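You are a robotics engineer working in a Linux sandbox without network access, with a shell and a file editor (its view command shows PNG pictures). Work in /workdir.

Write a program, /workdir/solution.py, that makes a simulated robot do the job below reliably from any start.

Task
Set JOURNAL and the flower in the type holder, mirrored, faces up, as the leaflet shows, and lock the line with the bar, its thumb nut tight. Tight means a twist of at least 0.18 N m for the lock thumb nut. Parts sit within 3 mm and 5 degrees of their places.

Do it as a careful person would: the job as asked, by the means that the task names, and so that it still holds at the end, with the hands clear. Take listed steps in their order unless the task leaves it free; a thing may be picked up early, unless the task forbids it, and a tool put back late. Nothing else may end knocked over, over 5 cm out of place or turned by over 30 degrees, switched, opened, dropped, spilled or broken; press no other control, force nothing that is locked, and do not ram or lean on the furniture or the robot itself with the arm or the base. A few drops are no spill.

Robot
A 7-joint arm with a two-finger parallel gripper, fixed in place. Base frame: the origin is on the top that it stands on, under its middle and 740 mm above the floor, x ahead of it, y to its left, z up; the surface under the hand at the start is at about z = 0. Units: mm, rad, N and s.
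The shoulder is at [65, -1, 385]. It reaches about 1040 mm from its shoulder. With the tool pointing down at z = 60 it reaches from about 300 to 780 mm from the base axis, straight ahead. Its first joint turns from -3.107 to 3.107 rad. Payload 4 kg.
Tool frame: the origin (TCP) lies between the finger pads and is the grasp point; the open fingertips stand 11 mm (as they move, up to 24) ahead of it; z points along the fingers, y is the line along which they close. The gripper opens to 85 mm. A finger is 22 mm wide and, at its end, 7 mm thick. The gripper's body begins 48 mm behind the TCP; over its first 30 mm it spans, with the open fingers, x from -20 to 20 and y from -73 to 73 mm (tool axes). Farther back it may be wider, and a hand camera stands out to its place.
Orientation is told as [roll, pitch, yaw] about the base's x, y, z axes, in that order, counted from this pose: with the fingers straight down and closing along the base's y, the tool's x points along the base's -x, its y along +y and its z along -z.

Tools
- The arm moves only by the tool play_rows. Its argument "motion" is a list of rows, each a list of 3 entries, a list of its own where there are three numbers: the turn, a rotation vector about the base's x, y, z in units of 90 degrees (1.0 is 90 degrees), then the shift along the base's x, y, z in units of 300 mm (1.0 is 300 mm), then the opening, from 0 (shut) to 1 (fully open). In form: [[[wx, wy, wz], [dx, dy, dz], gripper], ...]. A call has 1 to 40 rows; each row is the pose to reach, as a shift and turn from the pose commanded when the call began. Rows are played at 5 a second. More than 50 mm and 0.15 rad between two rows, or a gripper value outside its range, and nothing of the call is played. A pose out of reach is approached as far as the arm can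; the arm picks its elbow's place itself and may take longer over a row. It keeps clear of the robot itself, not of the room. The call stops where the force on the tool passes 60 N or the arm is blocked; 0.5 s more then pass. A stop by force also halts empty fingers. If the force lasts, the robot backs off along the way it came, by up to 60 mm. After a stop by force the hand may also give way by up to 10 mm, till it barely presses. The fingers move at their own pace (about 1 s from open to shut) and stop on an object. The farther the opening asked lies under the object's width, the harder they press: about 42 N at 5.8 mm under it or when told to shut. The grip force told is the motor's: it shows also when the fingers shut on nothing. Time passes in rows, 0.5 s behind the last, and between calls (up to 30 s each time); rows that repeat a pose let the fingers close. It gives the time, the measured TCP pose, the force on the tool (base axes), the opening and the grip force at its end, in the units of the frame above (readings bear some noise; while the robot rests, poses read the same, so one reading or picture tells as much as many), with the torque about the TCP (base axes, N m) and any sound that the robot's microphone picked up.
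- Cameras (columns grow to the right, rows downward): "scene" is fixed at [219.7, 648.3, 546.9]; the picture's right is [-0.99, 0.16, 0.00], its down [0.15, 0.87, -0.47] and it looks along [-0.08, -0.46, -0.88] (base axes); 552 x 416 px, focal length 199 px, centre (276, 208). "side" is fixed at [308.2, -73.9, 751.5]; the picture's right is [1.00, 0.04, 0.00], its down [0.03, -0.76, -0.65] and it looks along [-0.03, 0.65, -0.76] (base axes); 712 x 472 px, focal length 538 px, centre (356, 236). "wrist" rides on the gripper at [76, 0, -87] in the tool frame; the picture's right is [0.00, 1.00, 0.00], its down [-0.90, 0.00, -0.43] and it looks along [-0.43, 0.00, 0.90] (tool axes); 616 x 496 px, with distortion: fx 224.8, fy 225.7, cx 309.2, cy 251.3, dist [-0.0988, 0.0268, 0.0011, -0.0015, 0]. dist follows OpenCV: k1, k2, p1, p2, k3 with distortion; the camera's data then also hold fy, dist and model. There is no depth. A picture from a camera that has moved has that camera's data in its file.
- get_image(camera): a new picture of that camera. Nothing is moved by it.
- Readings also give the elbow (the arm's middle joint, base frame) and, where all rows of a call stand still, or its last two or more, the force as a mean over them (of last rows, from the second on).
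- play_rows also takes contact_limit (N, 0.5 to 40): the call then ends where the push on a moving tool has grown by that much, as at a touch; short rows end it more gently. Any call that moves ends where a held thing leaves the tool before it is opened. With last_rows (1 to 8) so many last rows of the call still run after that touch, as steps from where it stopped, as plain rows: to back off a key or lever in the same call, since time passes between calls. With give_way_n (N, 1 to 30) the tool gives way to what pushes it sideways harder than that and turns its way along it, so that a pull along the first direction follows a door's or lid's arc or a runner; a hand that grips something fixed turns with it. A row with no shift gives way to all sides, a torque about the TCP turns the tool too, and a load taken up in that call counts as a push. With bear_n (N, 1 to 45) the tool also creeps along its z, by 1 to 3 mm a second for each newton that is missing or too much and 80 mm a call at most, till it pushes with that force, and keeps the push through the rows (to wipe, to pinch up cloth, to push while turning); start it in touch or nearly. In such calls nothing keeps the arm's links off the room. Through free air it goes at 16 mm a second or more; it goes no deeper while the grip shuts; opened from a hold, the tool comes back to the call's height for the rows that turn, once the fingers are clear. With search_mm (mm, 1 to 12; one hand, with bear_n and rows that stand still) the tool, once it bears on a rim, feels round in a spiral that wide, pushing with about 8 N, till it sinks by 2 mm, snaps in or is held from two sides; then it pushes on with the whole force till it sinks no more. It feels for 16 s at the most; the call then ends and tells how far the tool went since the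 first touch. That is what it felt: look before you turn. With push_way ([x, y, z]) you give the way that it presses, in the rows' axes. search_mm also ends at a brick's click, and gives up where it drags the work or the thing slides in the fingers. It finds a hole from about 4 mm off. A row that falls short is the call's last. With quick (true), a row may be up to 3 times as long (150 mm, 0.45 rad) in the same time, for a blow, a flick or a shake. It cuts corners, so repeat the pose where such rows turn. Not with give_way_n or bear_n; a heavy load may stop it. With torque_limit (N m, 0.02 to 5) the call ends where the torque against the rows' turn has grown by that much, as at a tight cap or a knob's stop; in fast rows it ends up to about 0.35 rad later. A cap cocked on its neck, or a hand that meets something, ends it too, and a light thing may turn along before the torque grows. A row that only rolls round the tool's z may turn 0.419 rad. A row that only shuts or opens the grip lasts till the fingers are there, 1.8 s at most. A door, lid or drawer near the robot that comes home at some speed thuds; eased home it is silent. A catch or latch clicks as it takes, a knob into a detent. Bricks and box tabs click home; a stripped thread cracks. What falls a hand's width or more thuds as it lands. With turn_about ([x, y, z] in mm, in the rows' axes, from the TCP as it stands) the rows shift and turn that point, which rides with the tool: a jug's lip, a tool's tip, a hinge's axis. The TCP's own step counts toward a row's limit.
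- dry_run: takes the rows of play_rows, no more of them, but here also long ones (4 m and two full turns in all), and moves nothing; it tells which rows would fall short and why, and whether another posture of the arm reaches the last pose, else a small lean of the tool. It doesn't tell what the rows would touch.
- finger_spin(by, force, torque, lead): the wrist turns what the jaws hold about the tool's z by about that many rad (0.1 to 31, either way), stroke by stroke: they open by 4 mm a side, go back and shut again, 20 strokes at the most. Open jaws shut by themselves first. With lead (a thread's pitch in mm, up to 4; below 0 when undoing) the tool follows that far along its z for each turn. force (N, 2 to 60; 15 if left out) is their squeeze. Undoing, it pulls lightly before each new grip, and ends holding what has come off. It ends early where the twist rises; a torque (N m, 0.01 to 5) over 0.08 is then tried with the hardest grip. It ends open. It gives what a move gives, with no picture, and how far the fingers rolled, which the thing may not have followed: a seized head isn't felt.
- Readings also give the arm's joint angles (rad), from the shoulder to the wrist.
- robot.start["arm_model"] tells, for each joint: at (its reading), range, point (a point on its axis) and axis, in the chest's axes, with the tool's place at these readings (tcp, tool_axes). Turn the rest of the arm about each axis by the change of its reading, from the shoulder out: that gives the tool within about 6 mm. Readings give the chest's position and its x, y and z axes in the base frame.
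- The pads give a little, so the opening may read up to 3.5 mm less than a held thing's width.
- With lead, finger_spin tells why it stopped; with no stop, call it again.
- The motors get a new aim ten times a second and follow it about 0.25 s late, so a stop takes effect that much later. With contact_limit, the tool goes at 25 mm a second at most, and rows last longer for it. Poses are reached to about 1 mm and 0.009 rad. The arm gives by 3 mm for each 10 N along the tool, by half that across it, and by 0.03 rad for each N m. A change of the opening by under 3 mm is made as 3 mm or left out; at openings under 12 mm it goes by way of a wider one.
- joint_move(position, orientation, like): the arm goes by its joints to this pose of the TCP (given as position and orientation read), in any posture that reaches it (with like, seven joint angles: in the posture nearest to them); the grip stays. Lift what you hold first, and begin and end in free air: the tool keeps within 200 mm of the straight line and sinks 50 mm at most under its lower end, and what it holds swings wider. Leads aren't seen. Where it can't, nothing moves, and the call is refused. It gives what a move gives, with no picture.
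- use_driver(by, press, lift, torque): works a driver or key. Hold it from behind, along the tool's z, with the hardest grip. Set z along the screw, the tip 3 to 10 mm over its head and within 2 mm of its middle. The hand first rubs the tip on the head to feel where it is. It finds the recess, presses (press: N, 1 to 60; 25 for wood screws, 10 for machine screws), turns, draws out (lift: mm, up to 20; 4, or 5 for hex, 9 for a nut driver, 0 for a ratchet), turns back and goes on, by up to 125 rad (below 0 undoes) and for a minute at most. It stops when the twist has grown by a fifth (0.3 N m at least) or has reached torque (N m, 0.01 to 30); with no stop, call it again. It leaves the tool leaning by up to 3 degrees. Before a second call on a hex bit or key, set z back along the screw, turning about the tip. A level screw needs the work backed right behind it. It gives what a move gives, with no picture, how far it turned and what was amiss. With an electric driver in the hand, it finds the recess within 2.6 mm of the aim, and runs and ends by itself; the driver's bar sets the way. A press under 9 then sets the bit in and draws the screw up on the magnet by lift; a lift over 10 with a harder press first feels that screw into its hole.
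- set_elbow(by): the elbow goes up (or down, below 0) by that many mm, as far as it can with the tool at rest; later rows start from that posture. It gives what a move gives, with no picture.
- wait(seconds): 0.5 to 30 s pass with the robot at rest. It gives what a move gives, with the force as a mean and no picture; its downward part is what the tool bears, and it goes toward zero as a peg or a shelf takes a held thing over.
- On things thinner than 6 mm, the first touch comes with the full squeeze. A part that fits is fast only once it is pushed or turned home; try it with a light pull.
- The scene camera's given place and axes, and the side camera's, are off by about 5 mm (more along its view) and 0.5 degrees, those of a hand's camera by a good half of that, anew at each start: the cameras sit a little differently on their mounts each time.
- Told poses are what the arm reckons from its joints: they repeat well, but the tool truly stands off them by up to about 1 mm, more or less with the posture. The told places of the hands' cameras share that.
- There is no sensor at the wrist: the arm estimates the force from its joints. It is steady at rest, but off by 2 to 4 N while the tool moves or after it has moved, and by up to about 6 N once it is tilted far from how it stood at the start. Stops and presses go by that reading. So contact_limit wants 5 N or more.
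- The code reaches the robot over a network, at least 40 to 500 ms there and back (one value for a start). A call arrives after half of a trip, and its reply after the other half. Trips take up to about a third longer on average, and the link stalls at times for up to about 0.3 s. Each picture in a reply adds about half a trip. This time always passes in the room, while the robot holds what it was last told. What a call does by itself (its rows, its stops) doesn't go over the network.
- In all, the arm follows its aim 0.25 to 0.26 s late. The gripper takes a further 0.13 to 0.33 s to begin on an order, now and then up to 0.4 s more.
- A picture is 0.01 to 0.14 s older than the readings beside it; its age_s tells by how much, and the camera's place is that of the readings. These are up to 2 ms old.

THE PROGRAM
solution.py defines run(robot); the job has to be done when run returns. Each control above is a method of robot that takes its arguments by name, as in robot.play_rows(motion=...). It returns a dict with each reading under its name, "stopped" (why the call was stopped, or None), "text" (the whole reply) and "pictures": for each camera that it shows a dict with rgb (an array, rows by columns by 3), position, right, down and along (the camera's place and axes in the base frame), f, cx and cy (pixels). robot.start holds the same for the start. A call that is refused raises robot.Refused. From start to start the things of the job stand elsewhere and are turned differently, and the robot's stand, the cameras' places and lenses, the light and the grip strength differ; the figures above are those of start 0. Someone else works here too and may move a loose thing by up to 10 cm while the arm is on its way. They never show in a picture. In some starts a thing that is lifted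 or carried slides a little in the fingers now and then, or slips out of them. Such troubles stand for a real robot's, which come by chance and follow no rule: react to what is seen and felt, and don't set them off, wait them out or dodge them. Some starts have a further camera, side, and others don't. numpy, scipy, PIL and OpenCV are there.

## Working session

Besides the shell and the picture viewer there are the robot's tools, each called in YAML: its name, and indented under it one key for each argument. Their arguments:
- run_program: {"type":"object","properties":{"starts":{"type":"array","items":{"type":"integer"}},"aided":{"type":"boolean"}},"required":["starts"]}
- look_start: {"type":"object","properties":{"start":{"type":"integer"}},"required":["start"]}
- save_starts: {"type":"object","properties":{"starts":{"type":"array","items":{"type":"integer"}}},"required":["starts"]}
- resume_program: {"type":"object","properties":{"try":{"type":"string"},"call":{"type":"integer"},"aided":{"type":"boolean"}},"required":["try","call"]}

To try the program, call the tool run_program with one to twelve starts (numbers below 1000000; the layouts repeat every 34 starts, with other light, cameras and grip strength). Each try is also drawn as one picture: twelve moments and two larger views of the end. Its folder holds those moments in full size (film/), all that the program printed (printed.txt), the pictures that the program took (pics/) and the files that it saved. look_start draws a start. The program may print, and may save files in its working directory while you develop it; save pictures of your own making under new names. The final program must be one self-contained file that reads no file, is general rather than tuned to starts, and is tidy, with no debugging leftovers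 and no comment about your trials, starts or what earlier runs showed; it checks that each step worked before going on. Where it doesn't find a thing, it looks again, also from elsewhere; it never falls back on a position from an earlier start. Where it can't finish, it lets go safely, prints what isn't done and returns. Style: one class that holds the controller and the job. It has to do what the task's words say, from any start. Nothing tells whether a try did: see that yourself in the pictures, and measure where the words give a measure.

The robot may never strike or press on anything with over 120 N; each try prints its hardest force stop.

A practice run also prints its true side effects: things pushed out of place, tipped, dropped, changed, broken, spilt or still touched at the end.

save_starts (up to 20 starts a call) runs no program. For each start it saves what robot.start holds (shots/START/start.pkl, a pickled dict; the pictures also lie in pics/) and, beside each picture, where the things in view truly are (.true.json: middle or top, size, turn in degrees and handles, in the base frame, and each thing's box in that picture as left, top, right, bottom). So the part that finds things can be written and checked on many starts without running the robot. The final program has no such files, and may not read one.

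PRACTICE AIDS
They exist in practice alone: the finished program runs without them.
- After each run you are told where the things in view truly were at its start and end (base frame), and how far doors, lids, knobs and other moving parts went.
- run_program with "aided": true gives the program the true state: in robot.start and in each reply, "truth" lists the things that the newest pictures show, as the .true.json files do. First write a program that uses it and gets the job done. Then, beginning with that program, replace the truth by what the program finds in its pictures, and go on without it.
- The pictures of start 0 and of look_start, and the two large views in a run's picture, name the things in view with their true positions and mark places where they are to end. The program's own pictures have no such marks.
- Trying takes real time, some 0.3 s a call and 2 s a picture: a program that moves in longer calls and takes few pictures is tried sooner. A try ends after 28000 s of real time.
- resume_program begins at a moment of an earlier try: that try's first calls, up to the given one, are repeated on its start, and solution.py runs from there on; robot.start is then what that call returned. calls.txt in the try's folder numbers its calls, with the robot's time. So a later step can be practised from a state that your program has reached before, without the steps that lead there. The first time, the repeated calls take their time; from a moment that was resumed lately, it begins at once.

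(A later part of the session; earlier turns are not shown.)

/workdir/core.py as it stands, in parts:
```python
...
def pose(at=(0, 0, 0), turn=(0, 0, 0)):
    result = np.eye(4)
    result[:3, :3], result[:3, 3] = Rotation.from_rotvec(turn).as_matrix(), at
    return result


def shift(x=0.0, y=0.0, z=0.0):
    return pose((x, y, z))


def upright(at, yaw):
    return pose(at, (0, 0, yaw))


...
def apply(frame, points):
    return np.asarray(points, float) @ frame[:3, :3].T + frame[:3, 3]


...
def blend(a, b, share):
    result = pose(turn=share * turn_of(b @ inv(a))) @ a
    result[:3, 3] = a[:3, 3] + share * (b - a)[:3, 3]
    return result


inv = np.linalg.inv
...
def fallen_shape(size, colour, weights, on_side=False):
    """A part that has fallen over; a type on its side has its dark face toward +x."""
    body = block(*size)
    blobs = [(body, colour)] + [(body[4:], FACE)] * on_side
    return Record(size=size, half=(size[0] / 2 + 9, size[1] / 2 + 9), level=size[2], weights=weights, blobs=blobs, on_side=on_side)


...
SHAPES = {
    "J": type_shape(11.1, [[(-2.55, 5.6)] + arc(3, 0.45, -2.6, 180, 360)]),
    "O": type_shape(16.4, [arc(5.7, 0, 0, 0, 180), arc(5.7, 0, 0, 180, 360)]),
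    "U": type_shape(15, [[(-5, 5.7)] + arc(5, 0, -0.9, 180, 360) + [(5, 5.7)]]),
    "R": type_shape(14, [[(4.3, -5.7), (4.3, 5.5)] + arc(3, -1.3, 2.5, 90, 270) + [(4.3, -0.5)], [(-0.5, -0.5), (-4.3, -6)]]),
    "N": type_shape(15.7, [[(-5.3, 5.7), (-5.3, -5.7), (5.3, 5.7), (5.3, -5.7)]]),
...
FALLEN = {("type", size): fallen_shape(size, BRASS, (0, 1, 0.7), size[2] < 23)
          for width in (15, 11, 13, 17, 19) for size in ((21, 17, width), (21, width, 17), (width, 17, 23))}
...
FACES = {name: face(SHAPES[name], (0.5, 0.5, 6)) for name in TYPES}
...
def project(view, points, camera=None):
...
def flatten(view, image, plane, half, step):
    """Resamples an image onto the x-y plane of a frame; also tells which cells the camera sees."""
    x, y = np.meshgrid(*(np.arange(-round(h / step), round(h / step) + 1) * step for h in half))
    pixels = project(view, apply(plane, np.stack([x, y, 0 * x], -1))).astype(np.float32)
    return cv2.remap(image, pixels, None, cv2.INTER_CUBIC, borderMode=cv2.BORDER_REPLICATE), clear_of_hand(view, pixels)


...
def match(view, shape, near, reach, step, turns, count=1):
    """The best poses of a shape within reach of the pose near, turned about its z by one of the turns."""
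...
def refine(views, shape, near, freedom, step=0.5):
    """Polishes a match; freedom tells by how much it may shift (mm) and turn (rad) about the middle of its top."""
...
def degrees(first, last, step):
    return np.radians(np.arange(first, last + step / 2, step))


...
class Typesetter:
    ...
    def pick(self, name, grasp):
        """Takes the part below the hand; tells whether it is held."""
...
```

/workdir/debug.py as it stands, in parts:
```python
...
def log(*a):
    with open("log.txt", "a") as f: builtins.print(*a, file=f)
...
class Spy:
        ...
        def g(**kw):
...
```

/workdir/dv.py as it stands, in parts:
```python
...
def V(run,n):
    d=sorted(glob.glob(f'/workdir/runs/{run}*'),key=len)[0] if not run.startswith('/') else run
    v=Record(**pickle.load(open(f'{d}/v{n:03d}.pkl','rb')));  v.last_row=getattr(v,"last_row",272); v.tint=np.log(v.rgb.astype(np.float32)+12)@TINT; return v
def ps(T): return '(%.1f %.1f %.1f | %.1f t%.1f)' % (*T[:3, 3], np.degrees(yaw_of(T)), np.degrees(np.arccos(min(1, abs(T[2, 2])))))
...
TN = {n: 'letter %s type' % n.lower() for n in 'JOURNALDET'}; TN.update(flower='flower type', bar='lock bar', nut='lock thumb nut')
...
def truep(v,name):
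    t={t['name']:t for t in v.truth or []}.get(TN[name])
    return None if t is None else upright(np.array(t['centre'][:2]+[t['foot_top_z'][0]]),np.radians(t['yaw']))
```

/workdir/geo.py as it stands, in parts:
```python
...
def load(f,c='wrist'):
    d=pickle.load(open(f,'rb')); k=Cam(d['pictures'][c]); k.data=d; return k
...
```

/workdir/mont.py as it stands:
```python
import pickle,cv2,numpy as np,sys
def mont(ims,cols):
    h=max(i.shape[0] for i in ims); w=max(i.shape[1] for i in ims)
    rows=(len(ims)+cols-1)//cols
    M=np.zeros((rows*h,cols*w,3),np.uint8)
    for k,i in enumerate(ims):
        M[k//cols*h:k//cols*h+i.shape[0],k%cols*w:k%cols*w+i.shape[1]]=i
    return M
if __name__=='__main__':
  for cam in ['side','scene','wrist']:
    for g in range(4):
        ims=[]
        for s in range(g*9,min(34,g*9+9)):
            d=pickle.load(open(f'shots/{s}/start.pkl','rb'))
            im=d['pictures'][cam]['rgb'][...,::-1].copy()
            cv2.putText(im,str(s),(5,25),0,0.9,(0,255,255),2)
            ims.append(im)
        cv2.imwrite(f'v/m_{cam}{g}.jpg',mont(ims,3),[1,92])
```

run_program:
  starts: [3,4,5,6]
  aided: true

```text
start 3: the program ran to its end; ended at 2337 s after 1169 calls; force stops 0; side effects: none; picture: runs/016_start3/film.png
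truly, at the start (base frame, mm): letter j type middle [816.0, 293.0, 17.0], turned -7.0 degrees; letter o type middle [764.0, 251.0, 17.0], turned -7.0 degrees; letter u type middle [712.0, 209.0, 17.0], turned -7.0 degrees; letter r type middle [810.0, 245.0, 17.0], turned -7.0 degrees; letter n type middle [718.0, 257.0, 17.0], turned -7.0 degrees; letter a type middle [679.0, 310.0, 17.0], turned -7.0 degrees; letter l type middle [673.0, 263.0, 17.0], turned -7.0 degrees; flower type middle [758.0, 203.0, 17.0], turned -7.0 degrees; lock bar middle [460.0, 85.0, 5.0], turned 35.0 degrees; lock thumb nut middle [519.0, 321.0, 6.0], turned -157.0 degrees; leaflet middle [466.0, 537.0, 133.0], turned 3.0 degrees; foil proof board middle [140.0, 486.0, 2.0], turned 6.0 degrees; letter t type middle [667.0, 215.0, 17.0], turned -7.0 degrees; letter d type middle [725.0, 304.0, 17.0], turned -7.0 degrees
truly, at the end (base frame, mm): letter j type middle [536.0, -4.0, 6.0], turned 15.0 degrees; letter o type middle [763.0, 251.0, 17.0], turned -6.0 degrees; letter u type middle [712.0, 209.0, 17.0], turned -7.0 degrees; letter r type middle [810.0, 245.0, 17.0], turned -7.0 degrees; letter n type middle [718.0, 257.0, 17.0], turned -7.0 degrees; letter a type middle [679.0, 310.0, 17.0], turned -7.0 degrees; letter l type middle [673.0, 263.0, 17.0], turned -7.0 degrees; flower type middle [758.0, 203.0, 17.0], turned -7.0 degrees; lock bar middle [460.0, 85.0, 5.0], turned 35.0 degrees; lock thumb nut middle [519.0, 321.0, 6.0], turned -157.0 degrees; letter t type middle [667.0, 215.0, 17.0], turned -7.0 degrees; type case middle [741.0, 254.0, 6.0], turned -7.0 degrees; letter d type middle [725.0, 304.0, 17.0], turned -7.0 degrees
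Not in place: J, O.

start 4: the program ran to its end; ended at 3162 s after 1553 calls; force stops 0; side effects: none; picture: runs/016_start4/film.png
truly, at the start (base frame, mm): letter j type middle [711.0, 194.0, 17.0], turned -29.0 degrees; letter o type middle [648.0, 175.0, 17.0], turned -29.0 degrees; letter u type middle [584.0, 156.0, 17.0], turned -29.0 degrees; letter r type middle [688.0, 152.0, 17.0], turned -29.0 degrees; letter n type middle [608.0, 198.0, 17.0], turned -29.0 degrees; letter a type middle [591.0, 262.0, 17.0], turned -29.0 degrees; letter l type middle [568.0, 220.0, 17.0], turned -29.0 degrees; flower type middle [624.0, 133.0, 17.0], turned -29.0 degrees; lock bar middle [355.0, 157.0, 5.0], turned -17.0 degrees; lock thumb nut middle [303.0, 360.0, 6.0], turned 114.0 degrees; letter t type middle [544.0, 178.0, 17.0], turned -29.0 degrees; letter d type middle [631.0, 239.0, 17.0], turned -29.0 degrees; type case middle [628.0, 186.0, 6.0], turned -29.0 degrees; letter e type middle [671.0, 217.0, 17.0], turned -29.0 degrees
truly, at the end (base frame, mm): letter j type middle [414.0, 389.0, 12.0], turned -90.0 degrees; letter o type middle [648.0, 175.0, 17.0], turned -29.0 degrees; letter u type middle [584.0, 156.0, 17.0], turned -29.0 degrees; letter r type middle [688.0, 152.0, 17.0], turned -29.0 degrees; letter n type middle [608.0, 198.0, 17.0], turned -29.0 degrees; letter a type middle [591.0, 262.0, 17.0], turned -29.0 degrees; letter l type middle [568.0, 220.0, 17.0], turned -29.0 degrees; flower type middle [624.0, 133.0, 17.0], turned -29.0 degrees; lock bar middle [355.0, 157.0, 5.0], turned -17.0 degrees; lock thumb nut middle [303.0, 360.0, 6.0], turned 114.0 degrees; leaflet middle [457.0, 599.0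, 133.0], turned -1.0 degrees; letter t type middle [544.0, 178.0, 17.0], turned -29.0 degrees; letter d type middle [631.0, 239.0, 17.0], turned -29.0 degrees; type case middle [628.0, 186.0, 6.0], turned -29.0 degrees; letter e type middle [671.0, 217.0, 17.0], turned -29.0 degrees; foil proof board middle [40.0, 486.0, 2.0], turned 6.0 degrees
Not in place: J, O, E.

start 5: the program ran to its end; ended at 2764 s after 1275 calls; force stops 0; side effects: none; picture: runs/016_start5/film.png
truly, at the start (base frame, mm): letter j type middle [853.0, 189.0, 17.0], turned -29.0 degrees; letter o type middle [789.0, 169.0, 17.0], turned -29.0 degrees; letter u type middle [726.0, 149.0, 17.0], turned -29.0 degrees; letter r type middle [830.0, 147.0, 17.0], turned -29.0 degrees; letter n type middle [749.0, 191.0, 17.0], turned -29.0 degrees; letter a type middle [732.0, 256.0, 17.0], turned -29.0 degrees; letter l type middle [709.0, 214.0, 17.0], turned -29.0 degrees; flower type middle [766.0, 127.0, 17.0], turned -29.0 degrees; lock bar middle [239.0, 218.0, 5.0], turned -116.0 degrees; lock thumb nut middle [426.0, 274.0, 6.0], turned -16.0 degrees; letter t type middle [686.0, 172.0, 17.0], turned -29.0 degrees; type case middle [769.0, 180.0, 6.0], turned -29.0 degrees; letter d type middle [772.0, 233.0, 17.0], turned -29.0 degrees
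truly, at the end (base frame, mm): letter j type middle [513.0, 7.0, 6.0], turned -150.0 degrees; letter o type middle [789.0, 169.0, 17.0], turned -29.0 degrees; letter u type middle [727.0, 149.0, 17.0], turned -29.0 degrees; letter r type middle [830.0, 147.0, 17.0], turned -29.0 degrees; letter n type middle [749.0, 191.0, 17.0], turned -29.0 degrees; letter a type middle [732.0, 256.0, 17.0], turned -29.0 degrees; letter l type middle [709.0, 214.0, 17.0], turned -29.0 degrees; flower type middle [766.0, 127.0, 17.0], turned -29.0 degrees; lock bar middle [239.0, 218.0, 5.0], turned -116.0 degrees; lock thumb nut middle [426.0, 274.0, 6.0], turned -16.0 degrees; letter t type middle [686.0, 172.0, 17.0], turned -29.0 degrees; type case middle [769.0, 180.0, 6.0], turned -29.0 degrees; letter d type middle [772.0, 233.0, 17.0], turned -29.0 degrees; letter e type middle [813.0, 211.0, 17.0], turned -29.0 degrees
Not in place: J, O, E.

start 6: the program ran to its end; ended at 629 s after 498 calls; force stops 0; side effects: none; picture: runs/016_start6/film.png
truly, at the start (base frame, mm): letter j type middle [749.0, 215.0, 17.0], turned -17.0 degrees; letter o type middle [691.0, 183.0, 17.0], turned -17.0 degrees; letter u type middle [633.0, 150.0, 17.0], turned -17.0 degrees; letter r type middle [735.0, 169.0, 17.0], turned -17.0 degrees; letter n type middle [647.0, 196.0, 17.0], turned -17.0 degrees; letter a type middle [617.0, 256.0, 17.0], turned -17.0 degrees; letter l type middle [603.0, 210.0, 17.0], turned -17.0 degrees; flower type middle [677.0, 137.0, 17.0], turned -17.0 degrees; lock bar middle [375.0, 395.0, 5.0], turned 135.0 degrees; lock thumb nut middle [171.0, 206.0, 6.0], turned -169.0 degrees; letter t type middle [589.0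, 164.0, 17.0], turned -17.0 degrees
truly, at the end (base frame, mm): letter j type middle [469.0, 69.0, 9.0], turned 135.0 degrees; letter o type middle [691.0, 183.0, 17.0], turned -17.0 degrees; letter u type middle [633.0, 150.0, 17.0], turned -17.0 degrees; letter r type middle [735.0, 169.0, 17.0], turned -17.0 degrees; letter n type middle [647.0, 196.0, 17.0], turned -17.0 degrees; letter a type middle [617.0, 256.0, 17.0], turned -17.0 degrees; letter l type middle [603.0, 210.0, 17.0], turned -17.0 degrees; flower type middle [677.0, 137.0, 17.0], turned -17.0 degrees; lock bar middle [375.0, 395.0, 5.0], turned 135.0 degrees; lock thumb nut middle [171.0, 206.0, 6.0], turned -169.0 degrees; letter t type middle [589.0, 164.0, 17.0], turned -17.0 degrees; type case middle [669.0, 189.0, 6.0], turned -17.0 degrees; letter d type middle [661.0, 242.0, 17.0], turned -17.0 degrees; letter e type middle [705.0, 228.0, 17.0], turned -17.0 degrees
Not in place: J, O.
```

```bash
cd /workdir; cat > hl.sh <<'E'
#!/bin/bash
# high-level lines of a log
grep -v '^[0-9]* [0-9]*s  \(travel\|let_go\|set_grip<let\|lower<\|feel<pick.*j7 [-0-9.]* $\)\|^[0-9]* pic' /workdir/runs/$1/log.txt | sed -n "${2:-1},${3:-40}p" | cut -c1-${4:-200}
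E
chmod +x hl.sh; ./hl.sh 016_start3 1 48; echo; ./hl.sh 016_start6 8 24
```

```text
FIT (494.7 256.0 0.0|-0.4 t0.0) mount [-1.07  0.03  3.98] [ 0.61  0.4  -0.64] agree 0.92
===== J
   LOOK_FOR_CASE (245.3 0.1 -0.0|172.8 t0.0) [0.85]
   SUSPECTS
   SEARCH J (320.1 38.6 5.0|-8.0 t0.0) missing [] None
   PLAN J lean 0.40 turn 0 fits
   SIGHT J True [0.92, 0.96] (320.2 39.3 5.0|-7.2 t0.0) TRUE (321.0 39.2 5.0|-6.6 t0.0) tilt 0
25 47s  set_grip<pick [811.6, 294.0, 44.1] e[-0.5  0.5  0.5] F [-1.6, 0.7, 0.5] o 16.6 24.9 j7 -0.5 
27 51s  fcarry<set_type [779.9, 279.1, 102.6] e[0.  0.  0.1] F [0.5, 1.8, -1.2] o 51.1 0.0 j7 -0.4 
FAKE drop J (283.8 12.1 65.9|0.8 t20.7)
   CHECK_LINE [] []
   SUSPECTS (286.8 0.1 -0.0|0.4 t0.0) (288.3 0.1 -0.0|0.4 t0.0)
   INSPECT True [0.91, 0.9, 0.8, 0.79] ('type', (21, 11, 17)) ('(284.5 0.2 5.0|-80.7 t0.0)', 'TRUE letter j type(284.3 -0.1 5.0|13.4 t0.0) tilt 90 top 22.0')
   SEARCH J None missing ['J'] ('type', (21, 11, 17))
   PLAN ('type', (21, 11, 17)) lean 0.15 turn 90 STAGE
   SIGHT ('type', (21, 11, 17)) True [0.72] (285.9 0.1 5.0|-86.6 t0.0) TRUE letter j type(284.3 -0.1 5.0|13.4 t0.0) tilt 90 top 22.0
43 89s  set_grip<pick [777.3, 254.0, 33.9] e[0.2 0.  0.9] F [-0.4, 1.5, -0.3] o 24.8 24.8 j7 -0.1 
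   FREE_SPOT (91.7 -210.4 -0.0|-44.6 t0.0) (582.5 42.5 28.0|45.0 t8.6)
46 95s  feel<lower [582.7, 42.4, 29.1] e[ 0.2 -0.1 13.1] F [-0.1, 1.9, 0.3] o 23.7 24.7 j7 1.5 ["stopped in row 7: the force on the tool changed by as much as was asked; the commanded pose now lies on
   LOWER 1.1
   SUSPECTS (90.4 -209.6 -0.0|0.4 t0.0) (90.4 -209.6 -0.0|0.4 t0.0)
   INSPECT True [0.93, 0.91, 0.9, 0.9] ('type', (21, 11, 17)) ('(90.4 -209.9 -0.0|135.2 t0.0)', 'TRUE letter j type(91.7 -210.4 -0.0|43.4 t0.0) tilt 90 top 17.0')
   SEARCH J None missing ['J'] ('type', (21, 11, 17))
   PLAN ('type', (21, 11, 17)) lean 0.00 turn 180 fits
   SIGHT ('type', (21, 11, 17)) True [0.76] (83.7 -202.5 -0.0|134.8 t0.0) TRUE letter j type(91.7 -210.4 -0.0|43.4 t0.0) tilt 90 top 17.0
   PLAN ('type', (21, 11, 17)) lean 0.00 turn 180 fits
   SIGHT ('type', (21, 11, 17)) True [0.76] (82.8 -201.6 -0.0|134.3 t0.0) TRUE letter j type(91.7 -210.4 -0.0|43.4 t0.0) tilt 90 top 17.0
68 137s  set_grip<pick [564.1, 66.2, 25.2] e[ 0.1 -0.3 -0.5] F [-1.1, 2.4, -0.4] o 11.1 25.2 j7 0.1 
   FREE_SPOT (99.1 -217.7 10.5|135.4 t90.0) (610.6 19.4 28.1|-45.0 t37.3)
71 143s  feel<lower [611.3, 19.2, 41.7] e[ 0.7 -0.2 25.6] F [1.0, 1.8, 2.0] o 11.1 24.9 j7 2.3 ["stopped in row 3: the force on the tool changed by as much as was asked; the commanded pose now lies on
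   LOWER 13.7
   SUSPECTS (103.4 -224.1 -0.0|0.4 t0.0) (103.7 -223.7 -0.0|0.4 t0.0)
   INSPECT True [0.95, 0.95, 0.92, 0.92] ('type', (11, 17, 23)) ('(104.5 -224.1 -0.0|-130.5 t0.0)', 'TRUE letter j type(104.8 -224.3 -0.0|46.4 t0.0) tilt 180 top 23.0')
   SEARCH J None missing ['J'] ('type', (11, 17, 23))
   PLAN ('type', (11, 17, 23)) lean 0.00 turn 0 fits
   SIGHT ('type', (11, 17, 23)) True [0.92] (104.8 -223.7 -0.0|-135.0 t0.0) TRUE letter j type(104.8 -224.3 -0.0|46.4 t0.0) tilt 180 top 23.0
90 183s  set_grip<pick [595.8, 29.7, 31.5] e[-0.2  0.2  0.3] F [-1.1, 1.9, 1.1] o 16.6 24.2 j7 0.2 
   FREE_SPOT (89.6 -225.4 4.3|0.4 t52.7) (559.8 30.0 25.6|0.0 t52.7)
93 191s  feel<lower [560.3, 30.2, 25.9] e[ 0.5  0.2 12.3] F [-1.9, -1.1, -0.4] o 16.6 24.5 j7 0.1 ["stopped in row 7: the force on the tool changed by as much as was asked; the commanded pose now lies
   LOWER 0.5
   SUSPECTS (77.6 -225.5 -0.0|0.4 t0.0) (76.1 -225.5 -0.0|0.4 t0.0)
   INSPECT True [0.95, 0.94, 0.93, 0.93] ('type', (21, 17, 11)) ('(74.4 -225.9 -0.0|-178.4 t0.0)', 'TRUE letter j type(74.8 -225.5 -0.0|-179.6 t0.0) tilt 90 top 11.0')
   SEARCH J None missing ['J'] ('type', (21, 17, 11))
   PLAN ('type', (21, 17, 11)) lean 0.00 turn 180 STAGE
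   SIGHT ('type', (21, 17, 11)) True [0.97] (73.9 -225.9 -0.0|-179.8 t0.0) TRUE letter j type(74.8 -225.5 -0.0|-179.6 t0.0) tilt 90 top 11.0
112 230s  set_grip<pick [566.8, 30.1, 26.7] e[-0.4  0.5 -0. ] F [-1.2, 1.5, 0.4] o 16.6 25.2 j7 0.3 
   FREE_SPOT (76.8 -230.5 -0.0|-149.6 t0.0) (570.0 25.0 26.7|30.0 t0.0)
115 234s  feel<lower [570.2, 25.5, 26.6] e[ 0.2  0.5 11.9] F [-0.7, 0.7, -0.4] o 16.6 24.4 j7 0.6 ["stopped in row 7: the force on the tool changed by as much as was asked; the commanded pose now lies

27 55s  set_grip<pick [749.3, 215.5, 41.8] e[0.7 0.1 0.1] F [-0.1, 0.8, -1.3] o 16.8 29.9 j7 -0.5 
29 59s  fcarry<set_type [551.6, 162.4, 107.1] e[0.4 0.2 0.3] F [2.2, 0.2, 0.0] o 50.8 0.1 j7 -0.2 
FAKE drop J (164.7 -40.8 71.4|-36.9 t14.1)
   CHECK_LINE [] []
   SUSPECTS (145.0 5.0 0.0|0.2 t0.0) (145.0 5.0 0.0|0.2 t0.0)
   INSPECT True [0.94, 0.91, 0.89, 0.88] ('type', (21, 11, 17)) ('(143.7 5.9 0.0|-146.1 t0.0)', 'TRUE letter j type(142.2 5.0 0.0|124.2 t0.0) tilt 90 top 17.0')
   SEARCH J None missing ['J', 'L', 'nut'] ('type', (21, 11, 17))
   PLAN ('type', (21, 11, 17)) lean 0.20 turn 180 STAGE
   SIGHT ('type', (21, 11, 17)) True [0.95] (143.5 5.9 0.0|-145.3 t0.0) TRUE letter j type(142.2 5.0 0.0|124.2 t0.0) tilt 90 top 17.0
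45 97s  set_grip<pick [541.2, 213.4, 28.7] e[0.2 0.3 0.2] F [1.7, -0.6, 1.3] o 11.2 29.8 j7 0.5 
   FREE_SPOT (74.6 -136.3 0.0|-134.8 t0.0) (471.4 71.4 28.5|45.0 t11.5)
48 103s  feel<lower [471.1, 71.7, 28.6] e[-0.3  0.3 12.1] F [0.3, 1.0, 1.1] o 11.2 29.6 j7 0.9 ["stopped in row 7: the force on the tool changed by as much as was asked; the commanded pose now lies on
   LOWER 0.1
   SUSPECTS (75.9 -135.5 0.0|0.2 t0.0) (75.9 -135.5 0.0|0.2 t0.0) (202.0 -3.2 0.0|0.2 t0.0)
   INSPECT True [0.95, 0.91, 0.89, 0.89] ('type', (21, 11, 17)) ('(74.9 -136.5 0.0|-134.3 t0.0)', 'TRUE letter j type(73.6 -137.3 0.0|135.2 t0.0) tilt 90 top 17.0')
   SEARCH J None missing ['J', 'L', 'nut'] ('type', (21, 11, 17))
62 dry would fall short: row 5, 6, 7, 8, 9, 10 (row 5: joint 4 at its end (1 is at the shoulder); short by 4.0 mm and 0.017 rad; another posture of the arm reaches the last pose)
```

```bash
cd /workdir && for s in 3 4 5; do grep 'INSPECT\|PLAN\|FREE_SPOT\|LOWER' runs/016_start$s/log.txt | sed -n 8,26p | cut -c1-170; echo; done; ./hl.sh 016_start6 25 34 250
cat > t10.py <<'E'
from dv import *
ims=[]
for run in ['016_start3','016_start4','016_start6']:
    k=0
    for n in range(1,45):
        try: v=V(run,n)
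        except Exception: break
        if v.who=='inspect' or v.who=='sight' and any(p in FALLEN for p in v.places):
            t={t['name']:t for t in v.truth}.get(TN['J'])
            if not t: continue
            u=project(v,np.array(t['centre'])); im=cv2.resize(cv2.getRectSubPix(v.rgb[...,::-1].copy(),(70,70),tuple(map(float,u))),None,fx=2.5,fy=2.5,interpolation=cv2.INTER_CUBIC)
            cv2.putText(im,'%s %d %s'%(run[-1],n,v.who[:3]),(3,14),0,.5,(0,0,255),1); ims.append(im); k+=1
            if k>=16: break
cv2.imwrite('v/a.png',mont(ims,8))
E
python t10.py
```

```text
   PLAN ('type', (21, 11, 17)) lean 0.00 turn 180 fits
   FREE_SPOT (99.1 -217.7 10.5|135.4 t90.0) (610.6 19.4 28.1|-45.0 t37.3)
   LOWER 13.7
   INSPECT True [0.95, 0.95, 0.92, 0.92] ('type', (11, 17, 23)) ('(104.5 -224.1 -0.0|-130.5 t0.0)', 'TRUE letter j type(104.8 -224.3 -0.0|46.4 t0.0) tilt 180 top 23.0')
   PLAN ('type', (11, 17, 23)) lean 0.00 turn 0 fits
   FREE_SPOT (89.6 -225.4 4.3|0.4 t52.7) (559.8 30.0 25.6|0.0 t52.7)
   LOWER 0.5
   INSPECT True [0.95, 0.94, 0.93, 0.93] ('type', (21, 17, 11)) ('(74.4 -225.9 -0.0|-178.4 t0.0)', 'TRUE letter j type(74.8 -225.5 -0.0|-179.6 t0.0) tilt 90 top 11.0')
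   PLAN ('type', (21, 17, 11)) lean 0.00 turn 180 STAGE
   FREE_SPOT (76.8 -230.5 -0.0|-149.6 t0.0) (570.0 25.0 26.7|30.0 t0.0)
   LOWER -0.1
   INSPECT True [0.94, 0.93, 0.92, 0.92] ('type', (21, 17, 11)) ('(77.3 -230.0 -0.0|-148.7 t0.0)', 'TRUE letter j type(77.8 -229.5 -0.0|30.4 t0.0) tilt 90 top 11.0')
   PLAN ('type', (21, 17, 11)) lean 0.00 turn 180 fits
   PLAN ('type', (21, 17, 11)) lean 0.00 turn 180 fits
   FREE_SPOT (79.2 -228.0 10.5|-134.6 t90.0) (590.5 45.5 28.0|45.0 t37.3)
   LOWER 9.0
   INSPECT True [0.96, 0.96, 0.93, 0.93] ('type', (11, 17, 23)) ('(82.2 -224.8 -0.0|-135.2 t0.0)', '')
   PLAN ('type', (11, 17, 23)) lean 0.00 turn 0 fits
   FREE_SPOT (79.6 -225.4 4.3|0.4 t52.7) (549.8 30.0 25.6|0.0 t52.7)

   INSPECT True [0.93, 0.9, 0.89, 0.89] ('type', (21, 11, 17)) ('(19.0 133.8 -0.0|179.7 t0.0)', 'TRUE letter j type(19.2 133.5 -0.0|89.8 t0.0) tilt 90 top 17.0')
   PLAN ('type', (21, 11, 17)) lean 0.00 turn 180 fits
   PLAN ('type', (21, 11, 17)) lean 0.00 turn 180 fits
   FREE_SPOT (30.7 133.5 10.5|179.8 t90.0) (451.2 390.0 28.1|-0.0 t37.3)
   LOWER 13.6
   INSPECT True [0.95, 0.95, 0.92, 0.92] ('type', (11, 17, 23)) ('(38.6 133.7 -0.0|-90.4 t0.0)', 'TRUE letter j type(38.2 133.5 -0.0|90.8 t0.0) tilt 180 top 23.0')
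   PLAN ('type', (11, 17, 23)) lean 0.00 turn 0 fits
   FREE_SPOT (18.1 133.0 4.4|14.8 t52.7) (390.6 383.5 25.6|15.0 t52.7)
   LOWER 0.7
   INSPECT True [0.94, 0.93, 0.92, 0.91] ('type', (21, 17, 11)) ('(7.6 131.3 -0.0|-164.5 t0.0)', 'TRUE letter j type(7.2 130.6 -0.0|15.8 t0.0) tilt 90 top 11.0')
   PLAN ('type', (21, 17, 11)) lean 0.00 turn 180 fits
   PLAN ('type', (21, 17, 11)) lean 0.00 turn 180 fits
   FREE_SPOT (30.7 133.5 10.5|179.8 t90.0) (451.1 390.0 28.0|-0.0 t37.3)
   LOWER 9.4
   INSPECT True [0.96, 0.96, 0.93, 0.92] ('type', (11, 17, 23)) ('(36.1 133.5 -0.0|-1.2 t0.0)', '')
   PLAN ('type', (11, 17, 23)) lean 0.00 turn 0 fits
   FREE_SPOT (18.1 133.0 4.4|14.8 t52.7) (390.6 383.5 25.6|15.0 t52.7)
   LOWER -1.0
   INSPECT True [0.94, 0.93, 0.92, 0.92] ('type', (21, 17, 11)) ('(4.6 131.1 -0.0|-165.1 t0.0)', 'TRUE letter j type(4.2 130.6 -0.0|14.8 t0.0) tilt 90 top 11.0')

   PLAN ('type', (21, 17, 11)) lean 0.00 turn 180 fits
   FREE_SPOT (88.5 -147.3 10.5|135.1 t90.0) (600.5 39.5 28.0|-45.0 t37.3)
   LOWER 9.9
   INSPECT True [0.95, 0.95, 0.92, 0.92] ('type', (11, 17, 23)) ('(91.8 -152.6 -0.0|132.8 t0.0)', '')
   PLAN ('type', (11, 17, 23)) lean 0.00 turn 0 fits
   FREE_SPOT (89.0 -154.8 4.4|0.1 t52.7) (559.8 50.0 25.6|-0.0 t52.7)
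   LOWER -0.8
   INSPECT True [0.95, 0.94, 0.93, 0.93] ('type', (21, 17, 11)) ('(77.4 -155.0 -0.0|-179.5 t0.0)', 'TRUE letter j type(79.1 -154.9 -0.0|-179.9 t0.0) tilt 90 top 11.0')
   PLAN ('type', (21, 17, 11)) lean 0.00 turn 180 STAGE
   FREE_SPOT (76.1 -154.9 -0.0|-149.9 t0.0) (570.0 50.0 26.7|30.0 t0.0)
   LOWER -0.3
   INSPECT True [0.95, 0.94, 0.93, 0.92] ('type', (21, 17, 11)) ('(76.4 -155.1 -0.0|-149.6 t0.0)', 'TRUE letter j type(78.1 -154.9 -0.0|30.1 t0.0) tilt 90 top 11.0')
   PLAN ('type', (21, 17, 11)) lean 0.00 turn 180 fits
   PLAN ('type', (21, 17, 11)) lean 0.00 turn 180 fits
   FREE_SPOT (80.2 -165.1 10.5|150.1 t90.0) (596.3 26.9 28.0|-30.0 t37.3)
   LOWER 8.4
   INSPECT True [0.95, 0.95, 0.92, 0.92] ('type', (11, 17, 23)) ('(83.4 -167.7 -0.0|151.1 t0.0)', 'TRUE letter j type(84.2 -167.9 -0.0|150.1 t0.0) tilt 180 top 23.0')
   PLAN ('type', (11, 17, 23)) lean 0.00 turn 180 STAGE
   FREE_SPOT (81.2 -169.9 -0.0|45.1 t0.0) (575.0 35.0 29.7|-135.0 t0.0)

   PLAN ('type', (21, 11, 17)) lean 0.00 turn 0 fits
   SIGHT ('type', (21, 11, 17)) True [0.77] (74.8 -133.8 0.0|-171.5 t0.0) TRUE letter j type(73.6 -137.3 0.0|135.2 t0.0) tilt 90 top 17.0
   PLAN ('type', (21, 11, 17)) lean 0.00 turn 180 STAGE
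   SIGHT ('type', (21, 11, 17)) True [0.93] (74.3 -136.6 0.0|-133.6 t0.0) TRUE letter j type(73.6 -137.3 0.0|135.2 t0.0) tilt 90 top 17.0
   PLAN ('type', (21, 11, 17)) lean 0.00 turn 180 fits
   SIGHT ('type', (21, 11, 17)) True [0.79] (73.0 -137.5 0.0|-150.4 t0.0) TRUE letter j type(73.6 -137.3 0.0|135.2 t0.0) tilt 90 top 17.0
   PLAN ('type', (21, 11, 17)) lean 0.00 turn 180 STAGE
   SIGHT ('type', (21, 11, 17)) True [0.95] (74.6 -137.3 0.0|-134.2 t0.0) TRUE letter j type(73.6 -137.3 0.0|135.2 t0.0) tilt 90 top 17.0
   PLAN ('type', (21, 11, 17)) lean 0.00 turn 180 fits
   SIGHT ('type', (21, 11, 17)) True [0.78] (72.7 -137.7 0.0|-151.1 t0.0) TRUE letter j type(73.6 -137.3 0.0|135.2 t0.0) tilt 90 top 17.0
```

View /workdir/v/a.png

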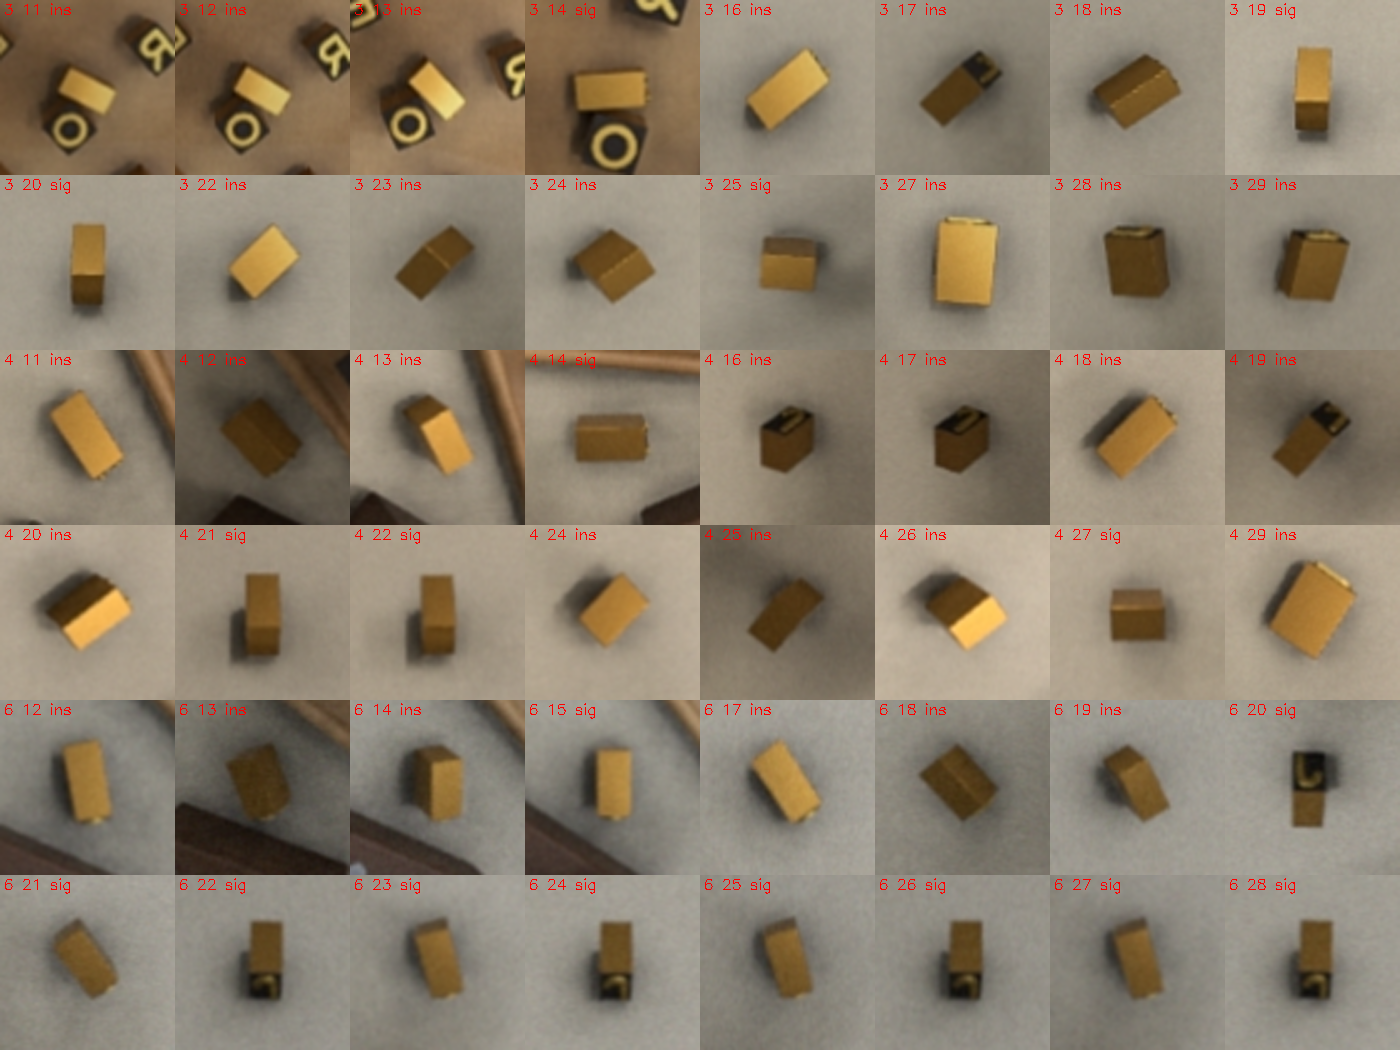

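```bash
cd /workdir && cat > t10.py <<'E'
from dv import *
import core
trip=[]
for run in ['016_start3','016_start4','016_start5','016_start6']:
    vs=[]
    for n in range(1,60):
        try: vs.append(V(run,n))
        except Exception: break
    for i in range(len(vs)-4):
        if [v.who for v in vs[i:i+4]]==['inspect']*3+['sight']:
            k=[p for p in vs[i+3].places if p in FALLEN]
            if k: trip.append((run,i+1,vs[i:i+3],k[0],vs[i+3].places[k[0]]))
pickle.dump(trip,open('trip.pkl','wb'))
for run,i,vs,k,P in trip:
    if not FALLEN[k].on_side: continue
    L,W,H=k[1]; out=[]
    for v in vs:
        e=(inv(P)@v.camera)[:3,3]
        if abs(e[0])/e[2]>.25:
            f=P@shift(np.sign(e[0])*L/2,0,H/2)@pose(turn=(0,np.pi/2,0))
            a=flatten(v,v.tint-v.table,f,(H/2-2,W/2-2),.5)[0].reshape(-1,3); t=flatten(v,v.tint-v.table,P@shift(z=H),(7,W/2-2),.5)[0].mean((0,1))
            out.append('%+.2f end %s top %s'%(e[0]/e[2],np.median(a,0),t))
    print(run[-1],i,k[1],*out)
E
python t10.py
```

```text
3 11 (21, 11, 17)
3 16 (21, 11, 17) -0.58 end [ 0.12  0.26 -0.19] top [ 0.25  0.61 -0.12]
3 27 (21, 17, 11) -0.37 end [ 0.14  0.41 -0.08] top [ 0.25  0.62 -0.11] -0.33 end [ 0.12  0.34 -0.06] top [ 0.24  0.61 -0.07]
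3 32 (21, 17, 11) -0.54 end [ 0.14  0.43 -0.1 ] top [ 0.24  0.61 -0.04]
3 43 (21, 17, 11) -0.38 end [ 0.16  0.34 -0.18] top [ 0.25  0.63 -0.11] -0.33 end [ 0.14  0.39 -0.09] top [ 0.24  0.61 -0.07]
3 48 (21, 17, 11) -0.53 end [ 0.15  0.39 -0.12] top [ 0.24  0.61 -0.06]
4 11 (21, 11, 17) -0.56 end [ 0.25  0.59 -0.11] top [0.21 0.58 0.01]
4 18 (21, 11, 17) -0.58 end [ 0.13  0.31 -0.23] top [ 0.25  0.62 -0.12]
4 29 (21, 17, 11) -0.55 end [ 0.16  0.41 -0.16] top [ 0.25  0.63 -0.13]
4 40 (21, 17, 11) -0.55 end [ 0.14  0.4  -0.17] top [ 0.25  0.64 -0.14]
4 47 (21, 17, 11) -0.58 end [ 0.15  0.44 -0.16] top [ 0.25  0.63 -0.12]
5 11 (21, 17, 11) -0.56 end [ 0.13  0.25 -0.2 ] top [ 0.27  0.65 -0.14]
5 16 (21, 17, 11) -0.49 end [ 0.16  0.49 -0.11] top [ 0.24  0.61 -0.06]
5 27 (21, 17, 11) -0.38 end [ 0.14  0.39 -0.09] top [ 0.26  0.64 -0.13] -0.29 end [ 0.13  0.4  -0.01] top [ 0.24  0.61 -0.04]
5 32 (21, 17, 11) -0.49 end [ 0.14  0.42 -0.08] top [ 0.24  0.61 -0.05]
5 48 (21, 17, 11) -0.37 end [ 0.13  0.36 -0.08] top [ 0.25  0.64 -0.13] -0.30 end [ 0.13  0.39 -0.02] top [ 0.24  0.61 -0.05]
5 53 (21, 17, 11) -0.51 end [ 0.13  0.44 -0.09] top [ 0.24  0.61 -0.07]
6 12 (21, 11, 17) -0.27 end [ 0.2   0.33 -0.14] top [ 0.25  0.64 -0.14] -0.44 end [ 0.22  0.43 -0.1 ] top [ 0.23  0.58 -0.03]
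6 17 (21, 11, 17) -0.57 end [ 0.25  0.57 -0.11] top [ 0.24  0.59 -0.07]
```

```bash
cd /workdir && cat > t10.py <<'E'
from dv import *
trip=pickle.load(open('trip.pkl','rb'))
for end,w in (((.1,.3,-.17),(1.5,1,.7)),((.1,.3,-.17),(3,1,.5)),((.08,.25,-.17),(3,1,1))):
  out=[]
  for run,i,vs,k,P in trip:
    if not FALLEN[k].on_side: continue
    s=fallen_shape(k[1],(.25,.6,-.11),w,True); s.blobs[1]=(s.blobs[1][0],end)
    r=[refine(vs,s,P@upright((0,0,0),t),(4,4,6,0,0,.3),.8) for t in (0,np.pi)]
    out.append('%s.%d %.2f %+.3f'%(run[-1],i,max(x.score for x in r),r[0].score-r[1].score))
  print(*out,sep=' | ')
E
python t10.py; grep -n 'SEARCH' runs/016_start[456]/log.txt | cut -c1-120 | awk '!s[substr($0,1,16) $6 $7 $8]++' | head
```

```text
3.11 0.54 -0.002 | 3.16 0.96 -0.021 | 3.27 0.95 +0.000 | 3.32 0.95 +0.001 | 3.43 0.96 -0.002 | 3.48 0.95 -0.001 | 4.11 0.96 +0.026 | 4.18 0.95 -0.014 | 4.29 0.95 -0.000 | 4.40 0.95 -0.002 | 4.47 0.93 -0.000 | 5.11 0.92 -0.013 | 5.16 0.96 +0.003 | 5.27 0.96 -0.003 | 5.32 0.95 +0.000 | 5.48 0.96 -0.003 | 5.53 0.95 +0.001 | 6.12 0.94 +0.002 | 6.17 0.96 +0.018
3.11 0.36 -0.010 | 3.16 0.96 -0.019 | 3.27 0.96 +0.000 | 3.32 0.96 -0.001 | 3.43 0.96 -0.000 | 3.48 0.96 -0.000 | 4.11 0.97 +0.030 | 4.18 0.96 -0.014 | 4.29 0.95 +0.000 | 4.40 0.96 -0.002 | 4.47 0.92 -0.001 | 5.11 0.91 -0.013 | 5.16 0.96 +0.003 | 5.27 0.96 -0.003 | 5.32 0.96 -0.000 | 5.48 0.97 -0.003 | 5.53 0.96 -0.000 | 6.12 0.94 +0.005 | 6.17 0.96 +0.021
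3.11 0.35 -0.013 | 3.16 0.96 -0.019 | 3.27 0.96 +0.003 | 3.32 0.95 +0.001 | 3.43 0.96 +0.002 | 3.48 0.95 +0.002 | 4.11 0.96 +0.037 | 4.18 0.95 -0.013 | 4.29 0.95 +0.002 | 4.40 0.95 -0.000 | 4.47 0.91 +0.001 | 5.11 0.90 -0.013 | 5.16 0.96 +0.006 | 5.27 0.96 -0.002 | 5.32 0.96 +0.002 | 5.48 0.96 -0.001 | 5.53 0.95 +0.002 | 6.12 0.93 +0.008 | 6.17 0.96 +0.027
runs/016_start4/log.txt:23:   SEARCH J (316.0 -62.8 5.0|-29.6 t0.0) missing [] None
runs/016_start4/log.txt:46:   SEARCH J None missing ['J', 'D', 'E'] ('type', (21, 11, 17))
runs/016_start4/log.txt:78:   SEARCH J None missing ['J', 'E'] ('type', (21, 11, 17))
runs/016_start5/log.txt:23:   SEARCH J (357.5 -16.4 5.0|-29.6 t0.0) missing ['bar'] None
runs/016_start5/log.txt:46:   SEARCH J None missing ['J', 'E', 'bar'] ('type', (21, 17, 11))
runs/016_start6/log.txt:25:   SEARCH J (353.9 9.6 5.0|-17.5 t0.0) missing ['nut'] None
runs/016_start6/log.txt:48:   SEARCH J None missing ['J', 'L', 'nut'] ('type', (21, 11, 17))
```

```bash
cd /workdir && cat > t10.py <<'E'
from dv import *
ims=[]
for run,n,names in (('016_start4',10,'DE'),('016_start5',10,'E'),('016_start6',11,'L'),('015_start1',38,'L'),('015_start1',34,'L')):
    v=V(run,n); print(run,v.who,ps(v.tool))
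    for m in names:
        p=truep(v,m)
        for z in (p[2,3],0):
            q=blend(p@shift(z=23),v.camera,(z-p[2,3])/(v.camera[2,3]-28)); q[:3,:3]=p[:3,:3]; q=q@shift(z=-23)
            f=refine([v],SHAPES[m],q,(3,3,0,0,0,.3),.8); g=refine([v],FACES[m],f.pose,(1,1,0,0,0,.1),.8)
            print(' ',m,z,'%.2f %.2f'%(f.score,g.score),project(v,p[:3,3]),[round(float(x.score),2) for x in match(v,SHAPES[m],shift(*apply(v.tool,(35,0,175))[:2],z),150,.9,degrees(0,345,15),3)], match(v,SHAPES[m],shift(*q[:3,3]),5,.9,degrees(0,345,15))[0].score)
    ims.append(v.rgb[:330,:,::-1])
cv2.imwrite('v/a.png',mont(ims[:4],2))
E
python t10.py
```

```text
016_start4 search (511.4 177.9 180.3 | 21.5 t0.1)
  D 5.0 0.88 0.93 [299.53  83.26] [0.61, 0.56, 0.56] 0.8589241
  D 0 0.91 0.95 [299.53  83.26] [0.61, 0.55, 0.55] 0.8790392
  E 5.0 0.85 0.86 [336.2   48.54] [0.65, 0.6, 0.59] 0.77902347
  E 0 0.88 0.88 [336.2   48.54] [0.65, 0.6, 0.6] 0.8001715
016_start5 search (684.0 148.2 179.4 | 13.1 t0.2)
  E 5.0 0.88 0.88 [274.95  73.42] [0.58, 0.58, 0.57] 0.8511158
  E 0 0.90 0.90 [274.95  73.42] [0.58, 0.57, 0.56] 0.874502
016_start6 search (527.3 154.5 180.2 | 18.3 t0.2)
  L 5.0 0.81 0.89 [286.05 138.2 ] [0.63, 0.61, 0.6] 0.7907066
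  L 0 0.83 0.90 [286.05 138.2 ] [0.64, 0.63, 0.61] 0.8057234
015_start1 search (713.9 160.8 174.7 | 85.2 t0.1)
  L 5.0 0.54 0.77 [254.07 159.34] [0.68, 0.66, 0.65] 0.5348092
  L 0 0.57 0.80 [254.07 159.34] [0.69, 0.66, 0.66] 0.54041153
015_start1 search (683.5 185.7 174.8 | 16.5 t0.2)
  L 5.0 0.69 0.85 [269.61 224.1 ] [0.67, 0.66, 0.61] 0.67065895
  L 0 0.72 0.87 [269.61 224.1 ] [0.68, 0.67, 0.62] 0.6993382
```

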